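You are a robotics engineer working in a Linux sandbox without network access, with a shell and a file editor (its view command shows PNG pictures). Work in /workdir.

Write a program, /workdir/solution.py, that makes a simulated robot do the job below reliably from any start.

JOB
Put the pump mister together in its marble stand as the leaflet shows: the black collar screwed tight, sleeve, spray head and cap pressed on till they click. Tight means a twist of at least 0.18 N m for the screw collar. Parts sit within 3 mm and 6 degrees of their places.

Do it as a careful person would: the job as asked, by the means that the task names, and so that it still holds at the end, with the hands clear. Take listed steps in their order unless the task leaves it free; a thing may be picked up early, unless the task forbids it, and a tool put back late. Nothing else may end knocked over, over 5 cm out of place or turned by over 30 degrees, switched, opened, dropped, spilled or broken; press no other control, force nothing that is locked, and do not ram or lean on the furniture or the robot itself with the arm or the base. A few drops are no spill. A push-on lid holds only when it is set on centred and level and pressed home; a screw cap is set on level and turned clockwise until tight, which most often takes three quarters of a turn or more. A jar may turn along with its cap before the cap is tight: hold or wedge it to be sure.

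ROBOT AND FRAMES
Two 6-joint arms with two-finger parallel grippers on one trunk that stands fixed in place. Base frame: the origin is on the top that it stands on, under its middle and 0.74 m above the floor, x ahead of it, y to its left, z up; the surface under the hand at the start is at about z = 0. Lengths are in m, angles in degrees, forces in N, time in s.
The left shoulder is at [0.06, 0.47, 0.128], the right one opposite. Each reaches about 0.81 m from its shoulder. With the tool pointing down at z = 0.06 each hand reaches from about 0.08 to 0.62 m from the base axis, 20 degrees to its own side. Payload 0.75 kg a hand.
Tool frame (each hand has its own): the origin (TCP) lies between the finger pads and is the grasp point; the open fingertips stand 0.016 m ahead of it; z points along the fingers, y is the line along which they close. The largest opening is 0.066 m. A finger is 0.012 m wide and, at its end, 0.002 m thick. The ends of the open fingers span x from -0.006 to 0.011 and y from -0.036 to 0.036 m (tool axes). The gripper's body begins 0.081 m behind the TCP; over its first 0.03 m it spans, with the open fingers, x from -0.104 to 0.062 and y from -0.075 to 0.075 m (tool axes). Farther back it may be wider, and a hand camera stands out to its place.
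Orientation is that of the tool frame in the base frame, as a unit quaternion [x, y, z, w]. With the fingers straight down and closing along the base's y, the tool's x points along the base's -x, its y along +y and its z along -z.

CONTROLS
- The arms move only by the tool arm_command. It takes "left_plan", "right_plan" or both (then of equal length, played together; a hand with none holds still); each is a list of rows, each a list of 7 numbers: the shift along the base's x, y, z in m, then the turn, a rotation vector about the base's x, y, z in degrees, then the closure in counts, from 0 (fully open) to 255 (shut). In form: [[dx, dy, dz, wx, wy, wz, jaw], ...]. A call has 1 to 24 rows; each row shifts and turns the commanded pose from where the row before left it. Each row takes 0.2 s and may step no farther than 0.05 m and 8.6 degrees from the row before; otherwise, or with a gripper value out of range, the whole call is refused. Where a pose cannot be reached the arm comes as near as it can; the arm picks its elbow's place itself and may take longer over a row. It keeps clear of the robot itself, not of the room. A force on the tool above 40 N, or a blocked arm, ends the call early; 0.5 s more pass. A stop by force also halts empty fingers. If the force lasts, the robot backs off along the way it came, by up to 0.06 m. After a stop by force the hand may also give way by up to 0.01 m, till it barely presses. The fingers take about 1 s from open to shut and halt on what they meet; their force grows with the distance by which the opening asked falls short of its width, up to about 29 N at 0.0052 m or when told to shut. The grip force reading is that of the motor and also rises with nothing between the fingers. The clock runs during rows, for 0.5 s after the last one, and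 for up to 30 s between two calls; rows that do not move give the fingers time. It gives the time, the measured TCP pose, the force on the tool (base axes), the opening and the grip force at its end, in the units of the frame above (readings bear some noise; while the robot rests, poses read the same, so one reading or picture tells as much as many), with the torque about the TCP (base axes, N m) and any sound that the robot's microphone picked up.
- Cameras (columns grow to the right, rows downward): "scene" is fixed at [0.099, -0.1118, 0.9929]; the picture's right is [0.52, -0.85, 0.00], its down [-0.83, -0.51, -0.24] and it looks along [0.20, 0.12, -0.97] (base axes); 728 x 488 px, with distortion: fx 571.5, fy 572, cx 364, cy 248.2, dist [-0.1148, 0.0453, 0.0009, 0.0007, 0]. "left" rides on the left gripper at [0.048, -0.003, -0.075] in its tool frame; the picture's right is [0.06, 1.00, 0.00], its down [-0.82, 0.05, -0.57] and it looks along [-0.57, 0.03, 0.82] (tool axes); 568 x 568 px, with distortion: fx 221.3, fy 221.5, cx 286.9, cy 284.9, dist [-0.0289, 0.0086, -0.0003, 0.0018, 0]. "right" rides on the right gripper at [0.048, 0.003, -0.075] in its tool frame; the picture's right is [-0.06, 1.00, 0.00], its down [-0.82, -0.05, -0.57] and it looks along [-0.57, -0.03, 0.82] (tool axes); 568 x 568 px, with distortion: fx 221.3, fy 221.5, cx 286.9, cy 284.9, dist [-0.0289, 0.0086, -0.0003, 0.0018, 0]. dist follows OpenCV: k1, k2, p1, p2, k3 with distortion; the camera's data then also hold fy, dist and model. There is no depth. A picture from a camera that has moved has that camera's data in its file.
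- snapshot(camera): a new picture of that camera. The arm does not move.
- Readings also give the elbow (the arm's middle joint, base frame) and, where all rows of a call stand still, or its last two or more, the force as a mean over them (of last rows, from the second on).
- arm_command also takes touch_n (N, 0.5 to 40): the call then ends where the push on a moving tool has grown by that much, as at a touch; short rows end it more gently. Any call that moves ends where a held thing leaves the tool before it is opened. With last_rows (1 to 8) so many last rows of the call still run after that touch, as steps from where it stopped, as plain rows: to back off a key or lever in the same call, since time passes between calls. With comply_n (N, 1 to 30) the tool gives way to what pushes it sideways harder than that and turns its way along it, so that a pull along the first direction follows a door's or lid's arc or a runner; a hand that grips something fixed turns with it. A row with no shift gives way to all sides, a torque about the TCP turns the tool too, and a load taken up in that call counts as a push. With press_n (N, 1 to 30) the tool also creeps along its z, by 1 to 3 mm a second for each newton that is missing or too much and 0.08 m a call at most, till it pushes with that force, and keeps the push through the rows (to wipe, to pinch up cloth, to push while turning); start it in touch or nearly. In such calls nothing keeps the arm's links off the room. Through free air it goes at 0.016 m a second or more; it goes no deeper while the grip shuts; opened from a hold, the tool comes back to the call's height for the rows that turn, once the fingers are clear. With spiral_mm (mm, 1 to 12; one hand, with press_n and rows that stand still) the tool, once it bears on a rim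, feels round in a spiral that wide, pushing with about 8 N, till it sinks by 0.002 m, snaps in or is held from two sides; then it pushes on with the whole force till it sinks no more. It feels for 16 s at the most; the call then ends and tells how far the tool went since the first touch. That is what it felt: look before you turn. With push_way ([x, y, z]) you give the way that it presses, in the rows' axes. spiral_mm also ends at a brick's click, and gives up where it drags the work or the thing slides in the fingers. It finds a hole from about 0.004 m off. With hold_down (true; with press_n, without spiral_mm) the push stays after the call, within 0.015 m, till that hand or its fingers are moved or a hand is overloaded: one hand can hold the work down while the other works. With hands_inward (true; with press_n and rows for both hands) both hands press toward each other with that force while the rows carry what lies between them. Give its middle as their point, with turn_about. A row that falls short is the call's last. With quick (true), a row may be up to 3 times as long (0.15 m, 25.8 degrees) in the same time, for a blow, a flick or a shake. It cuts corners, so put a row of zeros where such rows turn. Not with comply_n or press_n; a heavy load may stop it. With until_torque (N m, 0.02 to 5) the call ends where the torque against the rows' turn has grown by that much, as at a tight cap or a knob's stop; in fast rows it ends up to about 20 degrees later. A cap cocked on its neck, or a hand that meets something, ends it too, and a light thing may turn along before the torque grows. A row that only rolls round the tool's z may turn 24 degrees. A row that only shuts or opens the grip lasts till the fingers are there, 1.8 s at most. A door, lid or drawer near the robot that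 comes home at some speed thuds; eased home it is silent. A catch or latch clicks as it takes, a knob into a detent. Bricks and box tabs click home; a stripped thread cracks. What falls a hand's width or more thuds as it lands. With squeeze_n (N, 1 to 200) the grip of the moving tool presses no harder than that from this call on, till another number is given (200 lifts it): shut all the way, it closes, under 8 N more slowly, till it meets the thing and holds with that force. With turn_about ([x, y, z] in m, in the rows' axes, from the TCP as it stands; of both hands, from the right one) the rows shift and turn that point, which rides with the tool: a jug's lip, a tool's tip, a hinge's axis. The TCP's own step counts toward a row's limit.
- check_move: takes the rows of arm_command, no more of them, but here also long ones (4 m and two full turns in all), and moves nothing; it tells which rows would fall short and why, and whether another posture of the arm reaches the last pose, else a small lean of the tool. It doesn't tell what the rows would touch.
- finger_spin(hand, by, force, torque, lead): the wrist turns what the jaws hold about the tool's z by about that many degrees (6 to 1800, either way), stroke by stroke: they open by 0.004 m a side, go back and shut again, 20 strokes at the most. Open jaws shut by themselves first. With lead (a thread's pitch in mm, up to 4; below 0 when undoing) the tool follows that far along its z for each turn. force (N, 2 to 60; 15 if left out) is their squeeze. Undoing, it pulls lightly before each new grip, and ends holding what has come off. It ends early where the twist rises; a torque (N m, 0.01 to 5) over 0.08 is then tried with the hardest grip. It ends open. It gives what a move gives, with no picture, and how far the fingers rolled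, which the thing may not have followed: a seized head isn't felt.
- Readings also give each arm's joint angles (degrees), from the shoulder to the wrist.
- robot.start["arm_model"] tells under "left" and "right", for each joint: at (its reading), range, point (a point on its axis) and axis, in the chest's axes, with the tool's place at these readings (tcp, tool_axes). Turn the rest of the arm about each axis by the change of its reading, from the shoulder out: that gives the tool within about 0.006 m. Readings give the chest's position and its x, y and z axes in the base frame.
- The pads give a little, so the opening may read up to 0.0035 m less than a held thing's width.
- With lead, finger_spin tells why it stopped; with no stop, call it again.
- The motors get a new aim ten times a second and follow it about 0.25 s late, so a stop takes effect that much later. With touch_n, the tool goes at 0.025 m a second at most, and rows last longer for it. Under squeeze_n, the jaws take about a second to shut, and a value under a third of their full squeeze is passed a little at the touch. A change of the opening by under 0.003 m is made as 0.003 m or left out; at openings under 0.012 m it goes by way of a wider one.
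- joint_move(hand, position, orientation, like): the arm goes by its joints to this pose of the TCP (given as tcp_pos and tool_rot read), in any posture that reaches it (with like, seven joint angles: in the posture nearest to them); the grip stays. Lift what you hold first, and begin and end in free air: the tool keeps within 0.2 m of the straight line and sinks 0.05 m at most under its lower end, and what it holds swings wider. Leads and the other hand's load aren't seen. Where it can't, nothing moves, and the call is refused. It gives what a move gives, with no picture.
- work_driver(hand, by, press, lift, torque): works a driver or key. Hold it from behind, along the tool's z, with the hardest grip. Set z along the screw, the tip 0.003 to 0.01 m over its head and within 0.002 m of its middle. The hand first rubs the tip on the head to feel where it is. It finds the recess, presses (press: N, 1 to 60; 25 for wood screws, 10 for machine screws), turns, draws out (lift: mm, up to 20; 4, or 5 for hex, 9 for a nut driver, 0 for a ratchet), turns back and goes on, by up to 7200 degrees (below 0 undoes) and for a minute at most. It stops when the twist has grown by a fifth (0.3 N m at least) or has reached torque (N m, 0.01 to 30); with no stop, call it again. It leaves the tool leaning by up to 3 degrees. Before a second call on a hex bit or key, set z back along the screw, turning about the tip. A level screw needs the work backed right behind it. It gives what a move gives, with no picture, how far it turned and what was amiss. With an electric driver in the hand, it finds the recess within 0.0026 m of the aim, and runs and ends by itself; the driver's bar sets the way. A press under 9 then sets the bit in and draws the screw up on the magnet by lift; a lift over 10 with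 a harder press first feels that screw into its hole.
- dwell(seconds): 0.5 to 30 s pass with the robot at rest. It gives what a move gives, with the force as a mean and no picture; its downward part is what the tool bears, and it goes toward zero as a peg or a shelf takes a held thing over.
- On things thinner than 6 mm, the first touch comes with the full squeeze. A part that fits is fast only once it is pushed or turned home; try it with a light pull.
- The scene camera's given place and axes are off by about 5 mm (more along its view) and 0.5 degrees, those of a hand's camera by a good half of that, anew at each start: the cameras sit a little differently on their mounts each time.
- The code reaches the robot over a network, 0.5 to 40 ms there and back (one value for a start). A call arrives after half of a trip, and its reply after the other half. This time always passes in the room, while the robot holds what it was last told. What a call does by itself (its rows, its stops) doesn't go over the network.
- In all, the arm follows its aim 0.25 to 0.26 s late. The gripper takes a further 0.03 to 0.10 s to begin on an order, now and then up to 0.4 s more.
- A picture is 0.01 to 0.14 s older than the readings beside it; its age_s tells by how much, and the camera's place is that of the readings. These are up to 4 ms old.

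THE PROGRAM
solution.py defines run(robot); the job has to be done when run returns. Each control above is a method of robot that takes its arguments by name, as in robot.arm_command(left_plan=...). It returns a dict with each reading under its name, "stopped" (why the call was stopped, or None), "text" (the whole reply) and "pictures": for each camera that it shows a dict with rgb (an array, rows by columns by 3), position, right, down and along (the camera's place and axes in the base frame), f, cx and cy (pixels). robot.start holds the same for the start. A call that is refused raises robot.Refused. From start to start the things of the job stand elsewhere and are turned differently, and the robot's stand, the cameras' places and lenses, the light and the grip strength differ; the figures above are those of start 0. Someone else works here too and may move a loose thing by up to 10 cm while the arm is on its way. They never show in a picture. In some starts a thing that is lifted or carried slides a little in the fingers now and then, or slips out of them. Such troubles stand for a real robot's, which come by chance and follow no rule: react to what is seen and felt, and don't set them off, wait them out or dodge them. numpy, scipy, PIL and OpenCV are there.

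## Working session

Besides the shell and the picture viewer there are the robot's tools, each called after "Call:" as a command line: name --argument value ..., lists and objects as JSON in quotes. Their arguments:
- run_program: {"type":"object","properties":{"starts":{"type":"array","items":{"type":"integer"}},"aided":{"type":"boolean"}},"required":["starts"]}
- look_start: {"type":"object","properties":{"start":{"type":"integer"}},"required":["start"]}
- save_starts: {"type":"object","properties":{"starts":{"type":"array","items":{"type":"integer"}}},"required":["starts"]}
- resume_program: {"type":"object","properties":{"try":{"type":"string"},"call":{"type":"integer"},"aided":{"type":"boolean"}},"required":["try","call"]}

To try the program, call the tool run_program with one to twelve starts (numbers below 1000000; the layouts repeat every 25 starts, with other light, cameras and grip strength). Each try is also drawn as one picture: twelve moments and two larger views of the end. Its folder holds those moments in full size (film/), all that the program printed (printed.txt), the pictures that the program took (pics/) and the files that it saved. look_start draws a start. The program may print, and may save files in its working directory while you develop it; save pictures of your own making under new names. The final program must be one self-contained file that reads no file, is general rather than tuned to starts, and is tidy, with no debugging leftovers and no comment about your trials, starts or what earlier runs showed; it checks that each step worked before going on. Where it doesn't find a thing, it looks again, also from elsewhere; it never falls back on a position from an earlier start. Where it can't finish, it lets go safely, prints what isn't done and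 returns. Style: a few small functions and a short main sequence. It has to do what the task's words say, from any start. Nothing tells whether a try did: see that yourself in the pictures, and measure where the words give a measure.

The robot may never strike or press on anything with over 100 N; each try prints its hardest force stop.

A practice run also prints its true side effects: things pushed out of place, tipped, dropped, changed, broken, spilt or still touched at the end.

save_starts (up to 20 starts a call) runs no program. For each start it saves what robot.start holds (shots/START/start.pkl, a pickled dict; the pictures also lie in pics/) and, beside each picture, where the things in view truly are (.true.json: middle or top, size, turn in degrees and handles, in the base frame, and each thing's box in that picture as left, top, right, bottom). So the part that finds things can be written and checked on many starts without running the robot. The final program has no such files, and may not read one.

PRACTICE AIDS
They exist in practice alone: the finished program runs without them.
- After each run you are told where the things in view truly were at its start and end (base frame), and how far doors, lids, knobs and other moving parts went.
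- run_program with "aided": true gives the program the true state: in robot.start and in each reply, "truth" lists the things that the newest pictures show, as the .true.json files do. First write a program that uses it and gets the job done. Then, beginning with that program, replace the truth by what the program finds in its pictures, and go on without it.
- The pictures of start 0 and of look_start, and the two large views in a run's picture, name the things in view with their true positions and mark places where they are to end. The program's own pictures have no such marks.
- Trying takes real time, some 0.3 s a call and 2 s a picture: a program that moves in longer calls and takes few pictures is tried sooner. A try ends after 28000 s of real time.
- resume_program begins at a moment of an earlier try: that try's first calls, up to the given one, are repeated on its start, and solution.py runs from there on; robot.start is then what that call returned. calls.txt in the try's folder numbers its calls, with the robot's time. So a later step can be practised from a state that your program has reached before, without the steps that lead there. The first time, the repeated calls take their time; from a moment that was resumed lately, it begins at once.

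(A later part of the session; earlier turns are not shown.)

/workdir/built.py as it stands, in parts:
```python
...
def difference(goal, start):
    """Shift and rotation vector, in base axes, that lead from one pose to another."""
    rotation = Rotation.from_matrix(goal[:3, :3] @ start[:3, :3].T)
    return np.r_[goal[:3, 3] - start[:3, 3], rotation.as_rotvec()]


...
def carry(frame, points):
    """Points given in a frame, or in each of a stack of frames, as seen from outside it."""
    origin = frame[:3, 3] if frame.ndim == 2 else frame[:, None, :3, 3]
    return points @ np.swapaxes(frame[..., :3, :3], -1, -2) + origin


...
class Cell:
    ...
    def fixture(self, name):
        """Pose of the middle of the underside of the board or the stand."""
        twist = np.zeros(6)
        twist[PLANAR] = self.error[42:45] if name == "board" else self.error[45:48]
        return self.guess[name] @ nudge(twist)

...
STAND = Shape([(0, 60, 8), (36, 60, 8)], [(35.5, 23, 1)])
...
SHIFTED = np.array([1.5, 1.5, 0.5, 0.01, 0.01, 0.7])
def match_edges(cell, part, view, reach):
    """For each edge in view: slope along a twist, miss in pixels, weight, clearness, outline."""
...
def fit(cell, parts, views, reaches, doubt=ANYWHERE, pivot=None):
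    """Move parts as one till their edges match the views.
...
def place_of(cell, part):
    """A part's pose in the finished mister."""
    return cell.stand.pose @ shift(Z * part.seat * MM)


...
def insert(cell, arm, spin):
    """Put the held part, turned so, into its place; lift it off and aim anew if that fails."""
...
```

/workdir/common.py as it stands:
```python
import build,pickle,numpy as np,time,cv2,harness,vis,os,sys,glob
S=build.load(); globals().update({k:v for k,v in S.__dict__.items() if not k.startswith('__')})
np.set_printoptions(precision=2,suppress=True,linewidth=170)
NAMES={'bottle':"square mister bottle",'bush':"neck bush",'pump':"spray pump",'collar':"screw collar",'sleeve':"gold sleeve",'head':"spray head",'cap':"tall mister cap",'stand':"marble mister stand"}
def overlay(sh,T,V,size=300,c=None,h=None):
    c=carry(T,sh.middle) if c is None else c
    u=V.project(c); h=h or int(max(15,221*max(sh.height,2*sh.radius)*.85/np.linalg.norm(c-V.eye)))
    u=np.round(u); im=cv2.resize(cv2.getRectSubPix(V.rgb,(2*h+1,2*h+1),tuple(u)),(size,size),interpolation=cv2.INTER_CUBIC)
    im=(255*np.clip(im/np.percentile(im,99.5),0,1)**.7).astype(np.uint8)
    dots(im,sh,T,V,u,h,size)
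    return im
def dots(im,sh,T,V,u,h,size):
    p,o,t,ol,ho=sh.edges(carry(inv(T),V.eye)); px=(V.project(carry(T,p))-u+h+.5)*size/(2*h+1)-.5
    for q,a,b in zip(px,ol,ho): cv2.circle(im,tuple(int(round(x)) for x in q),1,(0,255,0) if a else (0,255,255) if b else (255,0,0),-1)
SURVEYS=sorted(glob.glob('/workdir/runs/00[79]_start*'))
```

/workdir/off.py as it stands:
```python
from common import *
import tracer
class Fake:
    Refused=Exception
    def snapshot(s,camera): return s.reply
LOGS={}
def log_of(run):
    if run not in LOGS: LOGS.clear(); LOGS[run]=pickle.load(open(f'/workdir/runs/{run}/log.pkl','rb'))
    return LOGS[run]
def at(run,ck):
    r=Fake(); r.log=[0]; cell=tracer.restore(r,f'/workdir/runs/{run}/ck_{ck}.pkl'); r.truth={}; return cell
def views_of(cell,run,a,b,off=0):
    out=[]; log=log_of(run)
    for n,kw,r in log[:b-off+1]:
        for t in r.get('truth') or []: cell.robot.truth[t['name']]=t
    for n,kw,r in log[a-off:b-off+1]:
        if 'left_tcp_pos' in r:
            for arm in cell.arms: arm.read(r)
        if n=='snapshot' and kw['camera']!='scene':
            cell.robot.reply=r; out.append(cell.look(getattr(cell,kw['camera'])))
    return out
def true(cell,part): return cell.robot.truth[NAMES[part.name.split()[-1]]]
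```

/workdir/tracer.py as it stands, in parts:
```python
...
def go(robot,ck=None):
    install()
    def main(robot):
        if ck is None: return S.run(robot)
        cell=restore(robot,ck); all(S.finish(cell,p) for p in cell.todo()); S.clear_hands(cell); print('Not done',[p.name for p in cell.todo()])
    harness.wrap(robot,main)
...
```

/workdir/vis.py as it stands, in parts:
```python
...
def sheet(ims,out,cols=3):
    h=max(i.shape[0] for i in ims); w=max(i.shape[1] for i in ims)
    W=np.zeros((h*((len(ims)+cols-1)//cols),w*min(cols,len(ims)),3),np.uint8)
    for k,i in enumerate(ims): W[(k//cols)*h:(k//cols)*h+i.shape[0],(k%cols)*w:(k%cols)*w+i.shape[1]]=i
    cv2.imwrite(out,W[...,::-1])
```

Call:
run_program --starts '[100,101,102,103,104,105,106,107,108,109,110,111]'

```text
start 100: the program ran to its end; ended at 507 s after 333 calls; force stops 0; side effects: none; picture: runs/037_start100/film.png
truly, at the start (base frame, m): square mister bottle middle [0.207, 0.105, 0.056], turned -157.0 degrees; neck bush middle [0.46, 0.159, 0.02], turned 52.0 degrees; spray pump middle [0.425, 0.065, 0.07], turned 90.0 degrees; screw collar middle [0.215, -0.268, 0.027], turned 134.0 degrees; gold sleeve middle [0.439, -0.011, 0.03], turned -76.0 degrees; spray head middle [0.223, -0.028, 0.02], turned 119.0 degrees; tall mister cap middle [0.342, -0.179, 0.041], turned 119.0 degrees; marble mister stand middle [0.34, -0.06, 0.03], turned -90.0 degrees; mister work board middle [0.35, -0.06, 0.049], turned -90.0 degrees; mister leaflet middle [0.609, -0.074, 0.133], turned -90.0 degrees
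truly, at the end (base frame, m): square mister bottle middle [0.34, -0.06, 0.069], turned -180.0 degrees; neck bush middle [0.34, -0.061, 0.111], turned 32.0 degrees; spray pump middle [0.341, -0.061, 0.091], turned 76.0 degrees; screw collar middle [0.34, -0.06, 0.114], turned 128.0 degrees; gold sleeve middle [0.34, -0.06, 0.115], turned -70.0 degrees; tall mister cap middle [0.34, -0.06, 0.13], turned 131.0 degrees; black sock tray middle [0.285, -0.525, 0.018], turned -90.0 degrees; marble mister stand middle [0.34, -0.06, 0.03], turned -90.0 degrees; mister work board middle [0.35, -0.06, 0.049], turned -90.0 degrees
Not done: nothing

start 101: the program ran to its end; ended at 518 s after 329 calls; force stops 0; side effects: none; picture: runs/037_start101/film.png
truly, at the start (base frame, m): square mister bottle middle [0.214, 0.062, 0.056], turned -13.0 degrees; neck bush middle [0.482, 0.107, 0.02], turned 78.0 degrees; spray pump middle [0.425, 0.065, 0.07], turned 90.0 degrees; screw collar middle [0.228, -0.25, 0.027], turned 67.0 degrees; gold sleeve middle [0.448, -0.108, 0.03], turned 97.0 degrees; spray head middle [0.215, -0.029, 0.02], turned 151.0 degrees; tall mister cap middle [0.47, -0.036, 0.041], turned -106.0 degrees; marble mister stand middle [0.34, -0.06, 0.03], turned -90.0 degrees; mister work board middle [0.35, -0.06, 0.049], turned -90.0 degrees; mister leaflet middle [0.61, -0.06, 0.133], turned -90.0 degrees
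truly, at the end (base frame, m): square mister bottle middle [0.34, -0.06, 0.069], turned 0.0 degrees; neck bush middle [0.341, -0.06, 0.111], turned 119.0 degrees; spray pump middle [0.341, -0.06, 0.091], turned 106.0 degrees; screw collar middle [0.34, -0.06, 0.114], turned 60.0 degrees; gold sleeve middle [0.34, -0.06, 0.115], turned 104.0 degrees; tall mister cap middle [0.34, -0.06, 0.13], turned -103.0 degrees; black sock tray middle [0.285, -0.525, 0.018], turned -90.0 degrees; marble mister stand middle [0.34, -0.06, 0.03], turned -90.0 degrees; mister work board middle [0.35, -0.06, 0.049], turned -90.0 degrees
Not done: nothing

start 102: the program ran to its end; ended at 622 s after 376 calls; force stops 0; side effects: none; picture: runs/037_start102/film.png
truly, at the start (base frame, m): square mister bottle middle [0.368, 0.206, 0.044], turned 169.0 degrees; neck bush middle [0.342, 0.065, 0.02], turned -1.0 degrees; spray pump middle [0.425, 0.065, 0.07], turned 90.0 degrees; screw collar middle [0.224, -0.262, 0.027], turned 151.0 degrees; gold sleeve middle [0.451, -0.125, 0.03], turned -112.0 degrees; spray head middle [0.296, -0.16, 0.02], turned 134.0 degrees; tall mister cap middle [0.403, 0.117, 0.041], turned -60.0 degrees; marble mister stand middle [0.34, -0.06, 0.03], turned -90.0 degrees; mister work board middle [0.35, -0.06, 0.049], turned -90.0 degrees; mister leaflet middle [0.61, -0.06, 0.133], turned -90.0 degrees
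truly, at the end (base frame, m): square mister bottle middle [0.34, -0.06, 0.069], turned -90.0 degrees; gold sleeve middle [0.34, -0.06, 0.115], turned -109.0 degrees; tall mister cap middle [0.34, -0.06, 0.13], turned -76.0 degrees; black sock tray middle [0.285, -0.525, 0.018], turned -90.0 degrees; marble mister stand middle [0.34, -0.06, 0.03], turned -90.0 degrees; mister work board middle [0.35, -0.06, 0.049], turned -90.0 degrees
Looking again, because the bottle is no longer where it was.
Not done: nothing

start 103: the program ran to its end; ended at 652 s after 405 calls; force stops 0; side effects: none; picture: runs/037_start103/film.png
truly, at the start (base frame, m): square mister bottle middle [0.15, 0.066, 0.022], turned 24.0 degrees; neck bush middle [0.466, 0.049, 0.02], turned -65.0 degrees; spray pump middle [0.425, 0.065, 0.07], turned 90.0 degrees; screw collar middle [0.165, -0.227, 0.015], turned -85.0 degrees; gold sleeve middle [0.359, -0.162, 0.03], turned -6.0 degrees; spray head middle [0.269, -0.218, 0.02], turned -54.0 degrees; tall mister cap middle [0.445, -0.18, 0.041], turned -155.0 degrees; marble mister stand middle [0.34, -0.06, 0.03], turned -90.0 degrees; mister work board middle [0.35, -0.06, 0.049], turned -90.0 degrees; mister leaflet middle [0.61, -0.06, 0.133], turned -90.0 degrees; black sock tray middle [0.285, -0.525, 0.018], turned -90.0 degrees
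truly, at the end (base frame, m): square mister bottle middle [0.34, -0.06, 0.069], turned -90.0 degrees; neck bush middle [0.34, -0.06, 0.111], turned 150.0 degrees; spray pump middle [0.34, -0.06, 0.091], turned 76.0 degrees; screw collar middle [0.34, -0.06, 0.114], turned -78.0 degrees; gold sleeve middle [0.34, -0.06, 0.115], turned 6.0 degrees; spray head middle [0.34, -0.06, 0.142], turned -51.0 degrees; tall mister cap middle [0.34, -0.06, 0.13], turned -138.0 degrees; black sock tray middle [0.285, -0.525, 0.018], turned -90.0 degrees; marble mister stand middle [0.34, -0.06, 0.03], turned -90.0 degrees; mister work board middle [0.35, -0.06, 0.049], turned -90.0 degrees
Not done: nothing

start 104: the program ran to its end; ended at 578 s after 364 calls; force stops 0; side effects: none; picture: runs/037_start104/film.png
truly, at the start (base frame, m): square mister bottle middle [0.312, 0.243, 0.022], turned -146.0 degrees; neck bush middle [0.434, -0.03, 0.02], turned 100.0 degrees; spray pump middle [0.425, 0.065, 0.07], turned 90.0 degrees; screw collar middle [0.282, 0.087, 0.027], turned 49.0 degrees; gold sleeve middle [0.377, 0.041, 0.03], turned 178.0 degrees; spray head middle [0.299, -0.323, 0.008], turned 105.0 degrees; tall mister cap middle [0.38, -0.16, 0.041], turned 71.0 degrees; marble mister stand middle [0.34, -0.06, 0.03], turned -90.0 degrees; mister work board middle [0.35, -0.06, 0.049], turned -90.0 degrees; mister leaflet middle [0.61, -0.06, 0.133], turned -90.0 degrees
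truly, at the end (base frame, m): square mister bottle middle [0.341, -0.06, 0.069], turned 90.0 degrees; screw collar middle [0.341, -0.06, 0.114], turned 19.0 degrees; gold sleeve middle [0.341, -0.06, 0.115], turned -177.0 degrees; spray head middle [0.341, -0.06, 0.142], turned 127.0 degrees; tall mister cap middle [0.341, -0.06, 0.13], turned 71.0 degrees; black sock tray middle [0.285, -0.525, 0.018], turned -90.0 degrees; marble mister stand middle [0.34, -0.06, 0.03], turned -90.0 degrees; mister work board middle [0.35, -0.06, 0.049], turned -90.0 degrees
Not done: nothing

start 105: the program ran to its end; ended at 532 s after 348 calls; force stops 0; side effects: none; picture: runs/037_start105/film.png
truly, at the start (base frame, m): square mister bottle middle [0.21, 0.079, 0.056], turned -145.0 degrees; neck bush middle [0.415, 0.145, 0.02], turned -156.0 degrees; spray pump middle [0.425, 0.065, 0.07], turned 90.0 degrees; screw collar middle [0.433, -0.341, 0.015], turned 27.0 degrees; gold sleeve middle [0.457, -0.094, 0.03], turned 138.0 degrees; spray head middle [0.291, -0.321, 0.008], turned -127.0 degrees; tall mister cap middle [0.323, -0.172, 0.041], turned -153.0 degrees; marble mister stand middle [0.34, -0.06, 0.03], turned -90.0 degrees; mister work board middle [0.35, -0.06, 0.049], turned -90.0 degrees; mister leaflet middle [0.61, -0.06, 0.133], turned -90.0 degrees; black sock tray middle [0.285, -0.525, 0.018], turned -90.0 degrees
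truly, at the end (base frame, m): square mister bottle middle [0.34, -0.06, 0.069], turned -180.0 degrees; neck bush middle [0.34, -0.061, 0.111], turned -179.0 degrees; spray pump middle [0.34, -0.061, 0.091], turned 79.0 degrees; screw collar middle [0.34, -0.06, 0.114], turned 61.0 degrees; gold sleeve middle [0.34, -0.06, 0.115], turned 148.0 degrees; spray head middle [0.34, -0.061, 0.142], turned -104.0 degrees; tall mister cap middle [0.34, -0.06, 0.13], turned -139.0 degrees; black sock tray middle [0.285, -0.525, 0.018], turned -90.0 degrees; marble mister stand middle [0.34, -0.06, 0.03], turned -90.0 degrees; mister work board middle [0.35, -0.06, 0.049], turned -90.0 degrees
Not done: nothing

start 106: the program ran to its end; ended at 608 s after 381 calls; force stops 0; side effects: none; picture: runs/037_start106/film.png
truly, at the start (base frame, m): square mister bottle middle [0.333, 0.198, 0.044], turned 73.0 degrees; neck bush middle [0.407, 0.027, 0.02], turned -164.0 degrees; spray pump middle [0.425, 0.065, 0.07], turned 90.0 degrees; screw collar middle [0.24, -0.2, 0.027], turned -155.0 degrees; gold sleeve middle [0.456, -0.166, 0.03], turned 84.0 degrees; spray head middle [0.229, -0.105, 0.02], turned 173.0 degrees; tall mister cap middle [0.36, -0.181, 0.041], turned 36.0 degrees; marble mister stand middle [0.34, -0.06, 0.03], turned -90.0 degrees; mister work board middle [0.35, -0.06, 0.049], turned -90.0 degrees; mister leaflet middle [0.616, -0.066, 0.133], turned -90.0 degrees; black sock tray middle [0.285, -0.525, 0.018], turned -90.0 degrees
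truly, at the end (base frame, m): square mister bottle middle [0.34, -0.06, 0.069], turned 0.0 degrees; neck bush middle [0.34, -0.06, 0.111], turned 149.0 degrees; spray pump middle [0.34, -0.059, 0.091], turned 75.0 degrees; screw collar middle [0.34, -0.06, 0.114], turned -165.0 degrees; gold sleeve middle [0.34, -0.06, 0.115], turned 102.0 degrees; spray head middle [0.34, -0.059, 0.142], turned 162.0 degrees; tall mister cap middle [0.34, -0.06, 0.13], turned 45.0 degrees; black sock tray middle [0.285, -0.525, 0.018], turned -90.0 degrees; marble mister stand middle [0.34, -0.06, 0.03], turned -90.0 degrees; mister work board middle [0.35, -0.06, 0.049], turned -90.0 degrees
Looking again, because the stand is no longer where it was.
Not done: nothing

start 107: the program ran to its end; ended at 734 s after 453 calls; force stops 0; side effects: none; picture: runs/037_start107/film.png
truly, at the start (base frame, m): square mister bottle middle [0.124, 0.032, 0.022], turned -137.0 degrees; neck bush middle [0.367, 0.157, 0.02], turned -103.0 degrees; spray pump middle [0.425, 0.065, 0.07], turned 90.0 degrees; screw collar middle [0.169, -0.269, 0.014], turned 92.0 degrees; gold sleeve middle [0.447, -0.046, 0.03], turned -60.0 degrees; spray head middle [0.384, -0.337, 0.008], turned 43.0 degrees; tall mister cap middle [0.471, -0.121, 0.041], turned -83.0 degrees; marble mister stand middle [0.34, -0.06, 0.03], turned -90.0 degrees; mister work board middle [0.35, -0.06, 0.049], turned -90.0 degrees; mister leaflet middle [0.61, -0.06, 0.133], turned -90.0 degrees
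truly, at the end (base frame, m): square mister bottle middle [0.34, -0.061, 0.069], turned 90.0 degrees; spray pump middle [0.34, -0.061, 0.091], turned 80.0 degrees; screw collar middle [0.34, -0.061, 0.114], turned 66.0 degrees; gold sleeve middle [0.34, -0.061, 0.115], turned 44.0 degrees; tall mister cap middle [0.34, -0.061, 0.13], turned -64.0 degrees; black sock tray middle [0.285, -0.525, 0.018], turned -90.0 degrees; marble mister stand middle [0.34, -0.06, 0.03], turned -90.0 degrees; mister work board middle [0.35, -0.06, 0.049], turned -90.0 degrees
Looking again, because the spray head is no longer where it was.
Not done: nothing

start 108: the program ran to its end; ended at 523 s after 332 calls; force stops 0; side effects: none; picture: runs/037_start108/film.png
truly, at the start (base frame, m): square mister bottle middle [0.303, 0.25, 0.022], turned 98.0 degrees; neck bush middle [0.48, -0.071, 0.02], turned -171.0 degrees; spray pump middle [0.425, 0.065, 0.07], turned 90.0 degrees; screw collar middle [0.248, -0.245, 0.027], turned 16.0 degrees; gold sleeve middle [0.434, -0.023, 0.03], turned 85.0 degrees; spray head middle [0.305, 0.059, 0.02], turned -24.0 degrees; tall mister cap middle [0.38, -0.235, 0.041], turned -96.0 degrees; marble mister stand middle [0.34, -0.06, 0.03], turned -90.0 degrees; mister work board middle [0.35, -0.06, 0.049], turned -90.0 degrees; mister leaflet middle [0.615, -0.073, 0.133], turned -90.0 degrees; black sock tray middle [0.285, -0.525, 0.018], turned -90.0 degrees
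truly, at the end (base frame, m): square mister bottle middle [0.34, -0.06, 0.069], turned 180.0 degrees; neck bush middle [0.339, -0.06, 0.111], turned -162.0 degrees; spray pump middle [0.339, -0.059, 0.091], turned 76.0 degrees; screw collar middle [0.34, -0.06, 0.114], turned 15.0 degrees; gold sleeve middle [0.34, -0.06, 0.115], turned -179.0 degrees; tall mister cap middle [0.34, -0.06, 0.13], turned -73.0 degrees; black sock tray middle [0.285, -0.525, 0.018], turned -90.0 degrees; marble mister stand middle [0.34, -0.06, 0.03], turned -90.0 degrees; mister work board middle [0.35, -0.06, 0.049], turned -90.0 degrees
Not done: nothing

start 109: the program ran to its end; ended at 707 s after 443 calls; force stops 0; side effects: none; picture: runs/037_start109/film.png
truly, at the start (base frame, m): square mister bottle middle [0.22, 0.093, 0.056], turned 86.0 degrees; neck bush middle [0.482, 0.037, 0.02], turned -141.0 degrees; spray pump middle [0.425, 0.065, 0.07], turned 90.0 degrees; screw collar middle [0.168, -0.081, 0.015], turned 80.0 degrees; gold sleeve middle [0.385, -0.183, 0.03], turned 134.0 degrees; spray head middle [0.236, -0.195, 0.02], turned -118.0 degrees; tall mister cap middle [0.46, -0.138, 0.041], turned 152.0 degrees; marble mister stand middle [0.34, -0.06, 0.03], turned -90.0 degrees; mister work board middle [0.35, -0.06, 0.049], turned -90.0 degrees; mister leaflet middle [0.614, -0.051, 0.133], turned -90.0 degrees; black sock tray middle [0.285, -0.525, 0.018], turned -90.0 degrees
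truly, at the end (base frame, m): square mister bottle middle [0.34, -0.06, 0.069], turned 90.0 degrees; screw collar middle [0.34, -0.06, 0.114], turned -116.0 degrees; gold sleeve middle [0.34, -0.06, 0.115], turned 153.0 degrees; tall mister cap middle [0.34, -0.06, 0.13], turned 164.0 degrees; black sock tray middle [0.285, -0.525, 0.018], turned -90.0 degrees; marble mister stand middle [0.34, -0.06, 0.03], turned -90.0 degrees; mister work board middle [0.35, -0.06, 0.049], turned -90.0 degrees
Looking again, because the collar is no longer where it was.
Not done: nothing

start 110: the program ran to its end; ended at 516 s after 331 calls; force stops 0; side effects: none; picture: runs/037_start110/film.png
truly, at the start (base frame, m): square mister bottle middle [0.223, -0.18, 0.056], turned 68.0 degrees; neck bush middle [0.359, 0.165, 0.02], turned 107.0 degrees; spray pump middle [0.425, 0.065, 0.07], turned 90.0 degrees; screw collar middle [0.42, -0.322, 0.015], turned -131.0 degrees; gold sleeve middle [0.341, -0.183, 0.03], turned -146.0 degrees; spray head middle [0.212, -0.089, 0.02], turned -179.0 degrees; tall mister cap middle [0.452, -0.133, 0.041], turned 166.0 degrees; marble mister stand middle [0.34, -0.06, 0.03], turned -90.0 degrees; mister work board middle [0.35, -0.06, 0.049], turned -90.0 degrees; mister leaflet middle [0.615, -0.079, 0.133], turned -90.0 degrees; black sock tray middle [0.285, -0.525, 0.018], turned -90.0 degrees
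truly, at the end (base frame, m): square mister bottle middle [0.341, -0.06, 0.069], turned 90.0 degrees; neck bush middle [0.34, -0.059, 0.111], turned 93.0 degrees; spray pump middle [0.34, -0.059, 0.091], turned 73.0 degrees; screw collar middle [0.341, -0.06, 0.114], turned -105.0 degrees; gold sleeve middle [0.341, -0.06, 0.115], turned -136.0 degrees; spray head middle [0.34, -0.059, 0.142], turned 167.0 degrees; tall mister cap middle [0.341, -0.06, 0.13], turned 177.0 degrees; black sock tray middle [0.285, -0.525, 0.018], turned -90.0 degrees; marble mister stand middle [0.34, -0.06, 0.03], turned -90.0 degrees; mister work board middle [0.35, -0.06, 0.049], turned -90.0 degrees
Not done: nothing

start 111: the program ran to its end; ended at 784 s after 480 calls; force stops 0; side effects: none; picture: runs/037_start111/film.png
truly, at the start (base frame, m): square mister bottle middle [0.234, 0.156, 0.056], turned 123.0 degrees; neck bush middle [0.479, -0.155, 0.02], turned -178.0 degrees; spray pump middle [0.425, 0.065, 0.07], turned 90.0 degrees; screw collar middle [0.33, -0.334, 0.014], turned 178.0 degrees; gold sleeve middle [0.455, -0.08, 0.03], turned 34.0 degrees; spray head middle [0.164, -0.057, 0.008], turned 155.0 degrees; tall mister cap middle [0.39, -0.202, 0.041], turned -10.0 degrees; marble mister stand middle [0.34, -0.06, 0.03], turned -90.0 degrees; mister work board middle [0.35, -0.06, 0.049], turned -90.0 degrees; mister leaflet middle [0.608, -0.069, 0.133], turned -90.0 degrees; black sock tray middle [0.285, -0.525, 0.018], turned -90.0 degrees
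truly, at the end (base frame, m): square mister bottle middle [0.34, -0.06, 0.069], turned -180.0 degrees; gold sleeve middle [0.34, -0.06, 0.115], turned 44.0 degrees; spray head middle [0.34, -0.06, 0.142], turned 123.0 degrees; tall mister cap middle [0.34, -0.06, 0.13], turned 6.0 degrees; black sock tray middle [0.285, -0.525, 0.018], turned -90.0 degrees; marble mister stand middle [0.34, -0.06, 0.03], turned -90.0 degrees; mister work board middle [0.35, -0.06, 0.049], turned -90.0 degrees
Looking again, because the bottle is no longer where it was.
Not done: nothing
```

```bash
cd /workdir; ls runs/037_start106 runs/037_start106/pics | head -40; head -c 1500 runs/037_start106/calls.txt; echo; grep -c . runs/037_start106/calls.txt; grep -i -E "snap[^s]|heard|thud" runs/037_start106/calls.txt | head
```

```text
runs/037_start106:
calls.txt
film
film.png
pics
printed.txt
solution.py

runs/037_start106/pics:
000_left.json
000_left.png
000_right.json
000_right.png
000_scene.json
000_scene.png
004_right.json
004_right.png
006_right.json
006_right.png
009_right.json
009_right.png
011_right.json
011_right.png
014_right.json
014_right.png
016_right.json
016_right.png
019_right.json
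019_right.png
021_right.json
021_right.png
025_left.json
025_left.png
027_left.json
027_left.png
030_left.json
030_left.png
032_left.json
032_left.png
035_left.json
1 3.4 s arm_command
2 6.5 s arm_command
3 6.6 s snapshot
4 9.3 s arm_command
5 9.4 s snapshot
6 12.2 s arm_command
7 12.2 s snapshot
8 15.0 s arm_command
9 15.0 s snapshot
10 17.8 s arm_command
11 17.9 s snapshot
12 21.2 s arm_command
13 21.3 s snapshot
14 23.6 s arm_command
15 23.7 s snapshot
16 26.9 s arm_command
17 26.9 s snapshot
18 29.3 s arm_command
19 30.6 s arm_command
20 30.7 s snapshot
21 33.4 s arm_command
22 33.5 s snapshot
23 36.2 s arm_command
24 36.3 s snapshot
25 39.1 s arm_command
26 39.1 s snapshot
27 41.9 s arm_command
28 41.9 s snapshot
29 45.3 s arm_command
30 45.3 s snapshot
31 47.9 s arm_command
32 47.9 s snapshot
33 51.1 s arm_command
34 51.1 s snapshot
35 53.6 s arm_command
36 53.7 s snapshot
37 73.3 s arm_command
38 74.7 s arm_command
39 78.1 s arm_command
40 78.1 s snapshot
41 79.9 s arm_command
42 81.5 s arm_command
43 82.8 s arm_command
44 84.0 s arm_command
45 84.9 s arm_command
46 85.9 s arm_command
47 87.4 s arm_command
48 90.4 s arm_command
49 95.9 s arm_command
50 97.5 s arm_command
51 98.8 s arm_command
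52 100.1 s arm_command
53 100.2 s snapshot
54 101.6 s arm_command
55 102.9 s arm_command
56 104.0 s arm_command
57 105.2 s arm_command
58 106.3 s arm_command
59 107.3 s arm_command
60 108.2 s arm_command
61 109.2 s arm_command
62 110.3 s arm_command
63 111.3 s arm_command
64 112.2 s arm_command
65 113.2 s arm_command
66 114.4 s arm_command
67 115.7 s arm_command
68 119.7 s arm_command
69 119.7 s snapshot
70 121.1 s arm_command
71 124.1 s arm_
381
```

View /workdir/runs/037_start106/film.png

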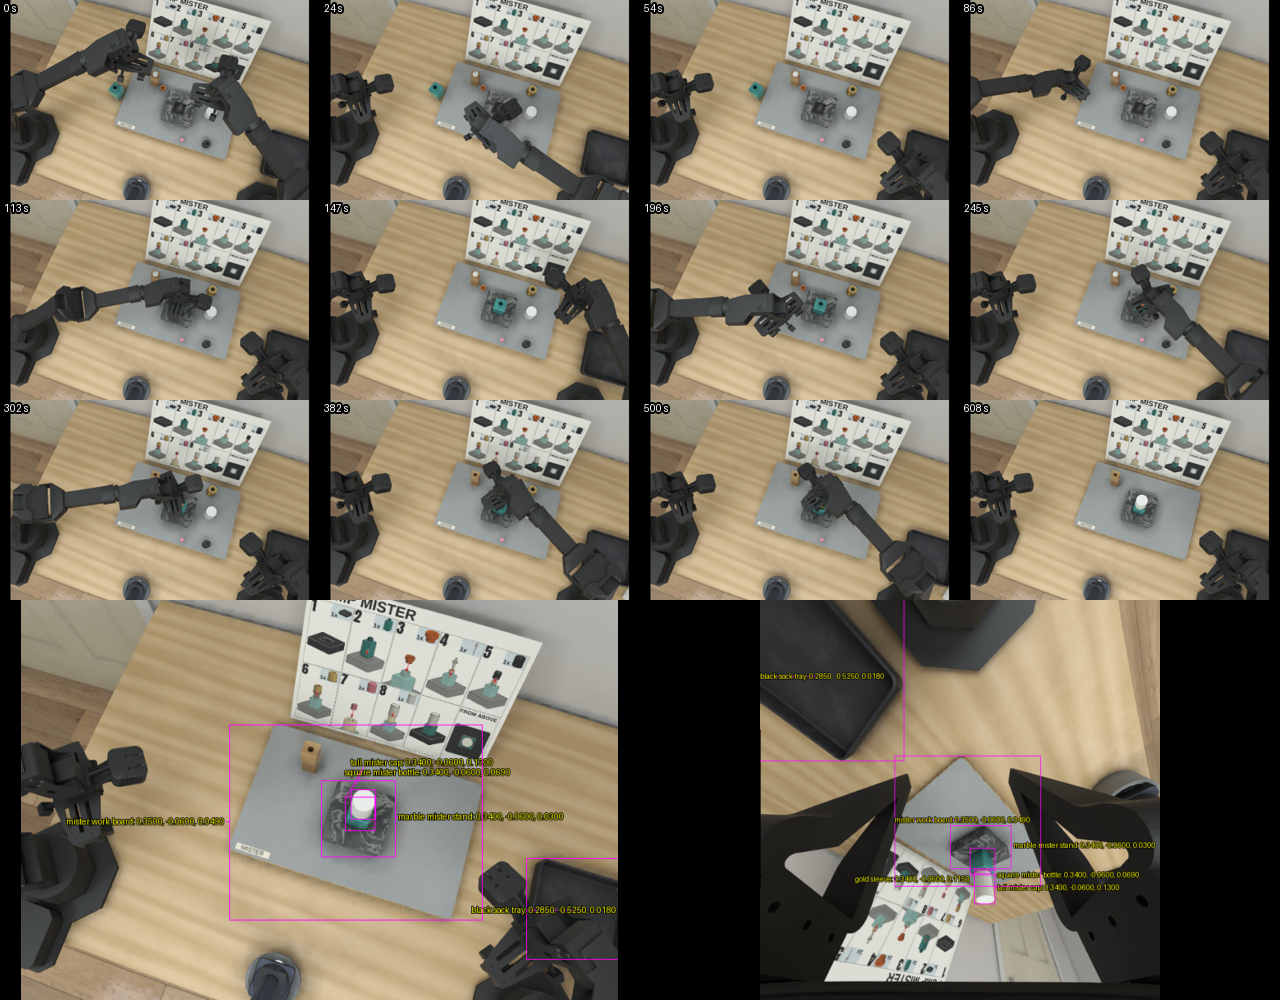

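```bash
cd /workdir; ls runs/037_start106/pics | sed -n 38,60p | tr '\n' ' '; python3 - <<'E'
import glob,cv2,numpy as np
fs=sorted(glob.glob('/workdir/runs/037_start106/pics/*.png'))
fs=[f for f in fs if 40<int(f.split('/')[-1][:3])<95]; print(fs)
cv2.imwrite('tmp.png',np.hstack([cv2.imread(f) for f in fs[1:3]]))
E
```

```text
042_left.png 045_scene.json 045_scene.png 050_left.json 050_left.png 066_left.json 066_left.png 086_left.json 086_left.png 095_right.json 095_right.png 098_right.json 098_right.png 100_right.json 100_right.png 102_right.json 102_right.png 105_right.json 105_right.png 107_right.json 107_right.png 109_right.json 109_right.png ['/workdir/runs/037_start106/pics/042_left.png', '/workdir/runs/037_start106/pics/045_scene.png', '/workdir/runs/037_start106/pics/050_left.png', '/workdir/runs/037_start106/pics/066_left.png', '/workdir/runs/037_start106/pics/086_left.png']Traceback (most recent call last):
  File "<stdin>", line 4, in <module>
    return _nx.concatenate(arrs, 1, dtype=dtype, casting=casting)
           ~~~~~~~~~~~~~~~^^^^^^^^^^^^^^^^^^^^^^^^^^^^^^^^^^^^^^^
ValueError: all the input array dimensions except for the concatenation axis must match exactly, but along dimension 0, the array at index 0 has size 488 and the array at index 1 has size 568
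```

View /workdir/tmp.png

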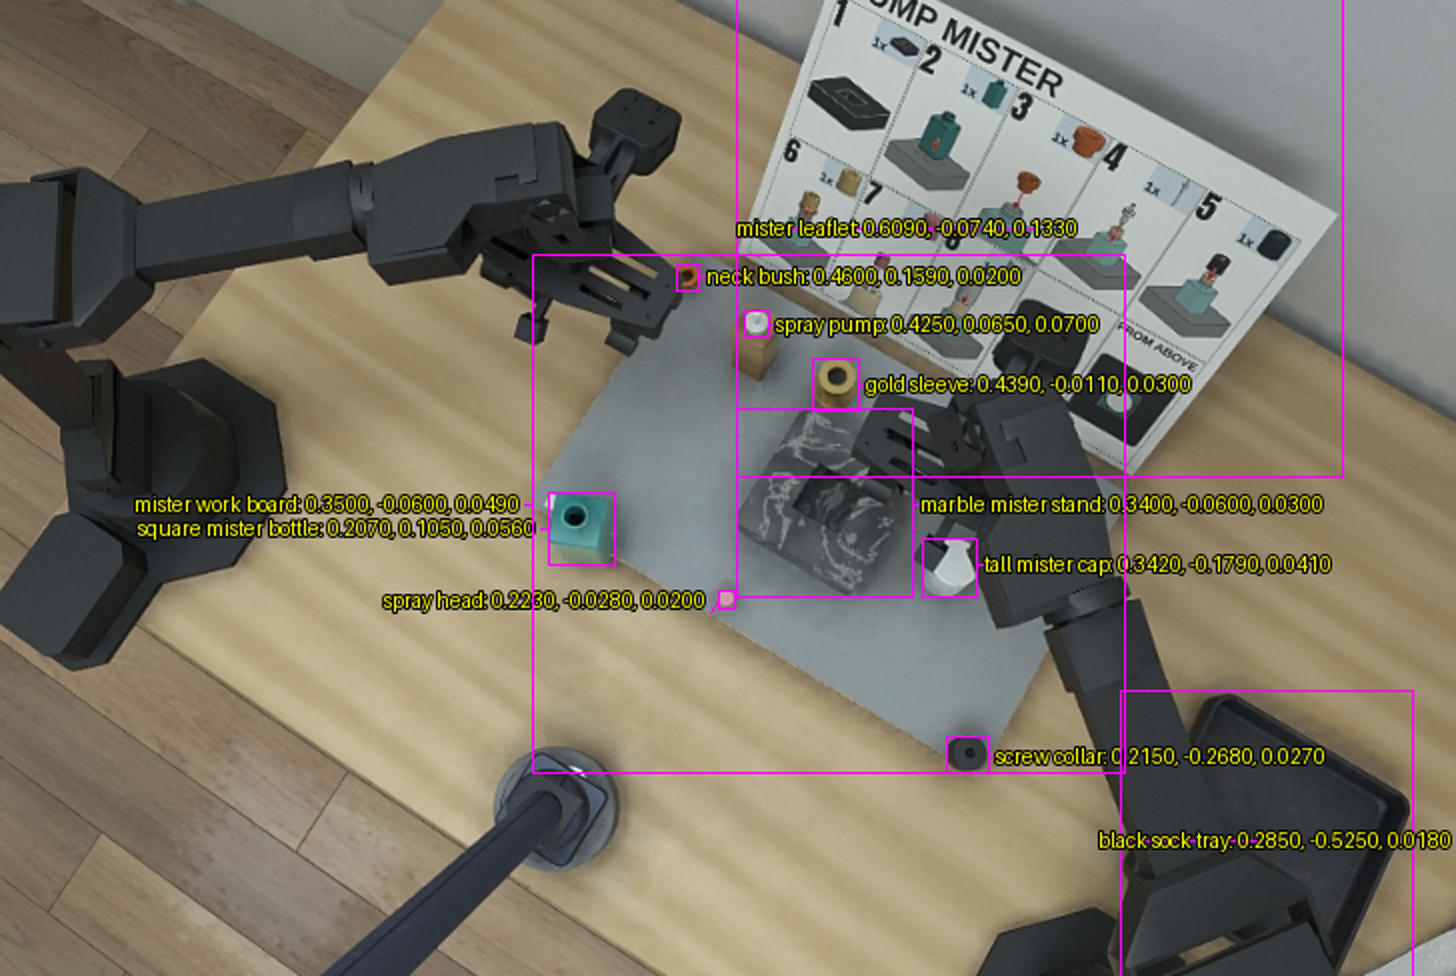

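```bash
cd /workdir; python3 - <<'E'
import cv2,numpy as np
cv2.imwrite('tmp.png',np.hstack([cv2.imread(f'/workdir/runs/037_start106/pics/{n}_left.png') for n in ('066','086')]))
E
```

```text
(no output)
```

View /workdir/tmp.png

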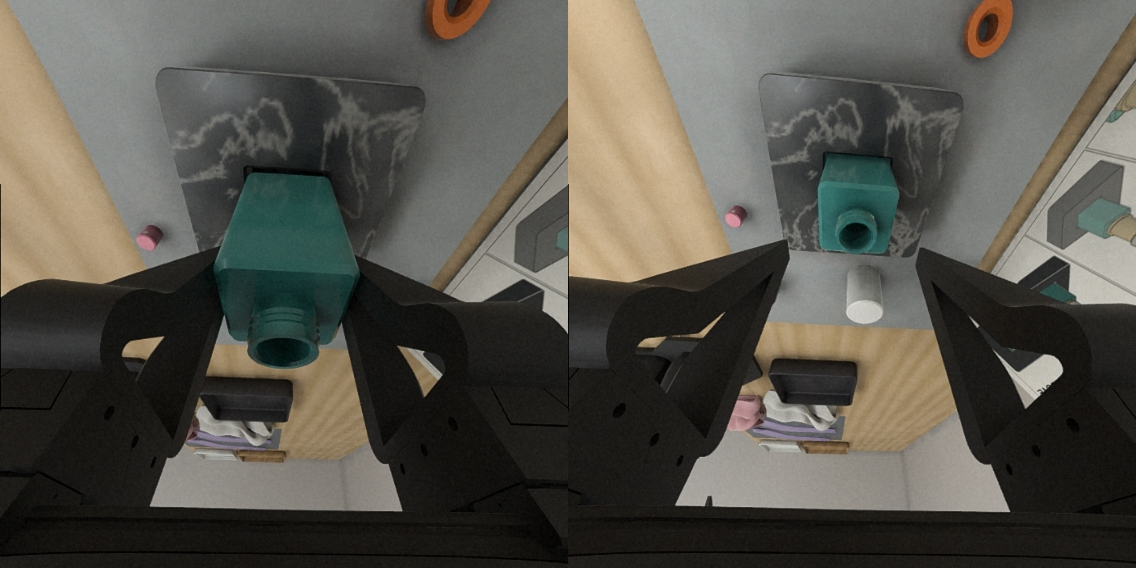

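```bash
cd /workdir; cp solution.py old/solution_037.py; cat > solution.py <<'E'
import sys; sys.path.insert(0,'/workdir')
import tracer
def run(robot):
    f=tracer.S.finish
    tracer.S.finish=lambda cell,part: f(cell,part) and False
    tracer.go(robot)
E
```

```text
(no output)
```

Call:
run_program --starts '[106]' --aided true

```text
start 106: the program ran to its end; ended at 202 s after 122 calls; force stops 0; side effects: none; picture: runs/038_start106/film.png
truly, at the start (base frame, m): square mister bottle middle [0.333, 0.198, 0.044], turned 73.0 degrees; neck bush middle [0.407, 0.027, 0.02], turned -164.0 degrees; spray pump middle [0.425, 0.065, 0.07], turned 90.0 degrees; screw collar middle [0.24, -0.2, 0.027], turned -155.0 degrees; gold sleeve middle [0.456, -0.166, 0.03], turned 84.0 degrees; spray head middle [0.229, -0.105, 0.02], turned 173.0 degrees; tall mister cap middle [0.36, -0.181, 0.041], turned 36.0 degrees; marble mister stand middle [0.34, -0.06, 0.03], turned -90.0 degrees; mister work board middle [0.35, -0.06, 0.049], turned -90.0 degrees; mister leaflet middle [0.616, -0.066, 0.133], turned -90.0 degrees; black sock tray middle [0.285, -0.525, 0.018], turned -90.0 degrees
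truly, at the end (base frame, m): square mister bottle middle [0.34, -0.06, 0.069], turned 0.0 degrees; neck bush middle [0.407, 0.027, 0.02], turned -164.0 degrees; spray pump middle [0.425, 0.065, 0.07], turned 90.0 degrees; screw collar middle [0.24, -0.2, 0.027], turned -155.0 degrees; gold sleeve middle [0.456, -0.166, 0.03], turned 84.0 degrees; spray head middle [0.229, -0.105, 0.02], turned 173.0 degrees; tall mister cap middle [0.36, -0.181, 0.041], turned 36.0 degrees; black sock tray middle [0.285, -0.525, 0.018], turned -90.0 degrees; marble mister stand middle [0.34, -0.06, 0.03], turned -90.0 degrees; mister work board middle [0.35, -0.06, 0.049], turned -90.0 degrees
```

```bash
cd /workdir; cp old/solution_037.py solution.py; cut -c1-230 runs/038_start106/dev.txt | head -30
```

```text
36 seen bottle False 0.15 anchor 0.00 [-0.71 -0.96 -4.43] | T [333, 198, 44] foot 0 tilt 0
36 found, tour 1 stand [337.39 -59.48] 0.4
     bottle [330. 199.  38.] 0 | T [333, 198, 44] foot 0 tilt 0
     neck bush [404.  28.  22.] 0 | T [407, 27, 20] foot 12 tilt 0
     pump [423.  66.  91.] 0 | T [425, 65, 70] foot 18 tilt 0
     collar [ 238. -200.   27.] 0 | T [240, -200, 27] foot 12 tilt 0
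     sleeve [ 454. -165.   29.] 0 | T [456, -166, 30] foot 12 tilt 0
     spray head [ 227. -105.   20.] 0 | T [229, -105, 20] foot 12 tilt 0
     cap [ 358. -180.   40.] 0 | T [360, -181, 41] foot 12 tilt 0
36 == advance bottle clock 29.6
    plan left pitch 10 goal
47 grasp share 0.73 moved [-0.82  0.5   0.03] hold err [0.82 0.   0.3 ] gap 42.9 grip 33.2
53 measured 0.70 anchor 0.65 [0.7] [ 0.47 -0.17 -0.14] d [1.16 0.65 1.35] [-0.12 -0.04 -0.05] bottle off [ 0.33  1.57 29.28] lean [ 0.3  -0.34] F 1.8 gap 42.9 | T [340, -58, 97] foot 53 tilt 1
64 lowered bottle off [ 0.14 -0.33  0.92] lean [-0.38  0.58] F 8.7 gap 42.9 steps 11 free max 3.0
68 TROUBLE the stand is no longer where it was | last fit 0.31 choose 0.70
Looking again, because the stand is no longer where it was.
120 seen bottle True 0.71 anchor 0.65 [ 0.72 -0.86  0.36] | T [340, -60, 69] foot 25 tilt 0
120 found, tour 2 stand [337.51 -59.48] 0.1
     neck bush [405.  28.  22.] 0 | T [407, 27, 20] foot 12 tilt 0
     pump [422.  66.  91.] 0 | T [425, 65, 70] foot 18 tilt 0
     collar [ 238. -200.   27.] 0 | T [240, -200, 27] foot 12 tilt 0
     sleeve [ 454. -166.   29.] 0 | T [456, -166, 30] foot 12 tilt 0
     spray head [ 226. -105.   20.] 0 | T [229, -105, 20] foot 12 tilt 0
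     cap [ 358. -180.   40.] 0 | T [360, -181, 41] foot 12 tilt 0
Not done: neck bush, pump, collar, sleeve, spray head, cap
calls 123 real 176
```

```bash
cd /workdir; cat > t51.py <<'E'
from off import *
run='038_start106'; cell=at(run,36); v=views_of(cell,run,67,68)[-1]; p=cell.parts[0]; p.pose=place_of(cell,p)
cell.stand.pose=cell.fixture('stand'); ims=[]
def show():
    c=carry(cell.stand.pose,Z*.036); im=overlay(STAND,cell.stand.pose,v,600,c,130); ims.append(im)
show()
for reach in (8,6,4,3,2):
    d,miss,w,clear,ol=match_edges(cell,cell.stand,v,reach)
    if reach in(8,2): print(reach,len(miss),np.c_[miss,clear,ol].T.round(1))
print(fit(cell,[cell.stand],[v],(8,6,4,3,2),SHIFTED),difference(cell.stand.pose,cell.fixture('stand'))*np.repeat([1000,57],3)); show()
d,miss,w,clear,ol=match_edges(cell,cell.stand,v,2); print(np.c_[miss,clear,ol].T.round(1))
vis.sheet(ims,'tmp.png',2)
E
python3 t51.py
```

```text
8 49 [[-2.9 -1.3 -3.5 -3.1  4.4 -4.6 -4.7  2.7 -3.2 -5.3  0.4 -6.9 -7.4 -8.  -5.9 -1.2 -2.6 -1.4 -4.3 -3.2 -3.1  1.2 -3.6 -6.1 -2.5 -4.3 -3.  -2.2 -1.9 -1.4 -2.8 -2.6  4.1
   4.   4.3 -0.9  4.3  4.5  4.8  4.5  4.   6.2  4.  -5.5 -3.7 -3.4  2.8 -4.6 -7.5]
 [ 1.   1.   1.   1.   1.   1.   1.   1.   1.   1.   0.   1.   1.   1.   1.   1.   1.   1.   0.   0.   0.   0.   0.   0.5  0.4  0.6  0.8  1.   1.   1.   1.   1.   1.
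   1.   1.   0.9  1.   1.   1.   1.   1.   1.   1.   1.   1.   1.   0.6  0.   1. ]
 [ 1.   1.   1.   1.   1.   1.   1.   1.   1.   1.   1.   1.   1.   1.   1.   1.   1.   1.   1.   1.   1.   1.   1.   1.   1.   1.   1.   1.   1.   1.   1.   1.   1.
   1.   1.   1.   1.   1.   1.   1.   1.   1.   1.   1.   1.   1.   1.   1.   1. ]]
2 69 [[-2.5 -1.3  1.  -2.5  1.8 -1.4  1.  -1.5 -2.5  0.8  0.4  1.5  0.8  1.6 -0.6 -1.2 -2.5 -1.4 -0.8 -0.3  1.3  1.1  1.2  1.6 -2.5  1.   1.3  2.2 -2.2 -1.9 -1.4 -0.4  1.
  -1.5  0.8  1.9 -0.9  1.9 -1.5 -2.5 -0.7 -0.5 -0.6 -1.1 -2.2  1.5  2.1 -1.1 -1.1 -1.  -1.1 -1.  -0.8  1.  -1.   1.9  1.2 -1.1 -0.4 -1.5  1.2 -1.7  0.3  0.1  0.2 -0.2
  -1.7 -0.4 -1.1]
 [ 0.   1.   0.   0.   0.7  0.9  0.   0.   0.   0.   0.   0.   0.   0.5  0.5  1.   0.   1.   0.3  0.   0.   0.   0.   0.   0.   0.   0.   0.   1.   1.   1.   0.4  0.5
   1.   0.4  1.   0.9  0.6  0.2  0.   0.   0.   0.   0.   0.   0.4  1.   0.3  0.5  0.6  0.4  0.3  0.   1.   1.   0.   1.   1.   1.   0.   1.   0.3  0.7  0.8  1.   1.
   1.   0.   0.1]
 [ 1.   1.   1.   1.   1.   1.   1.   1.   1.   1.   1.   1.   1.   1.   1.   1.   1.   1.   0.   1.   1.   1.   1.   1.   1.   1.   1.   1.   1.   1.   1.   1.   1.
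   1.   1.   1.   1.   1.   1.   1.   1.   1.   1.   1.   1.   1.   1.   1.   0.   0.   0.   0.   0.   0.   0.   0.   0.   0.   0.   0.   0.   0.   0.   0.   0.   0.
   0.   1.   1. ]]
(np.float64(0.30986626412634866), np.float64(-11.999495247029245)) [ 1.75 -0.83  0.04 -0.    0.   -0.1 ]
[[-1.  -0.  -1.6 -1.   1.9 -2.5 -2.3  1.1 -2.5 -2.5 -2.5 -0.2  0.   0.1  1.7  0.5 -0.4 -0.4  1.7  0.6 -2.3  1.3  0.5  0.1 -1.4  0.5 -0.3 -0.3  0.1  0.1  0.5  0.5  1.6
   0.6  0.7 -0.  -0.8  1.3 -2.   1.3 -1.1  0.4 -2.   2.2  2.   0.1  0.8  0.2 -2.5 -2.5 -0.3 -0.   0.7  0.8  0.9  0.1 -2.5 -2.5 -0.2  0.6  0.4  0.3 -0.6 -2.5 -1.4 -1.4
   0.6 -0.2]
 [ 1.   1.   0.9  1.   0.9  0.   0.   1.   0.   0.   0.   0.   0.   1.   1.   1.   1.   1.   0.3  0.   0.   0.   0.   0.   0.6  0.4  0.6  1.   1.   1.   1.   0.5  0.2
   0.   0.6  0.3  0.4  0.8  0.9  0.7  0.2  0.   0.   1.   1.   1.   0.7  0.7  0.   0.   0.   0.   0.   0.   0.8  1.   0.   0.   1.   1.   1.   1.   1.   0.   1.   1.
   0.   0. ]
 [ 1.   1.   1.   1.   1.   1.   1.   1.   1.   1.   1.   1.   1.   0.   1.   1.   1.   1.   0.   1.   1.   1.   1.   1.   1.   1.   1.   1.   1.   1.   1.   1.   1.
   1.   1.   1.   1.   1.   1.   1.   1.   1.   1.   1.   1.   1.   1.   0.   0.   0.   0.   0.   0.   0.   0.   0.   0.   0.   0.   0.   0.   0.   0.   0.   0.   0.
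   1.   1. ]]
```

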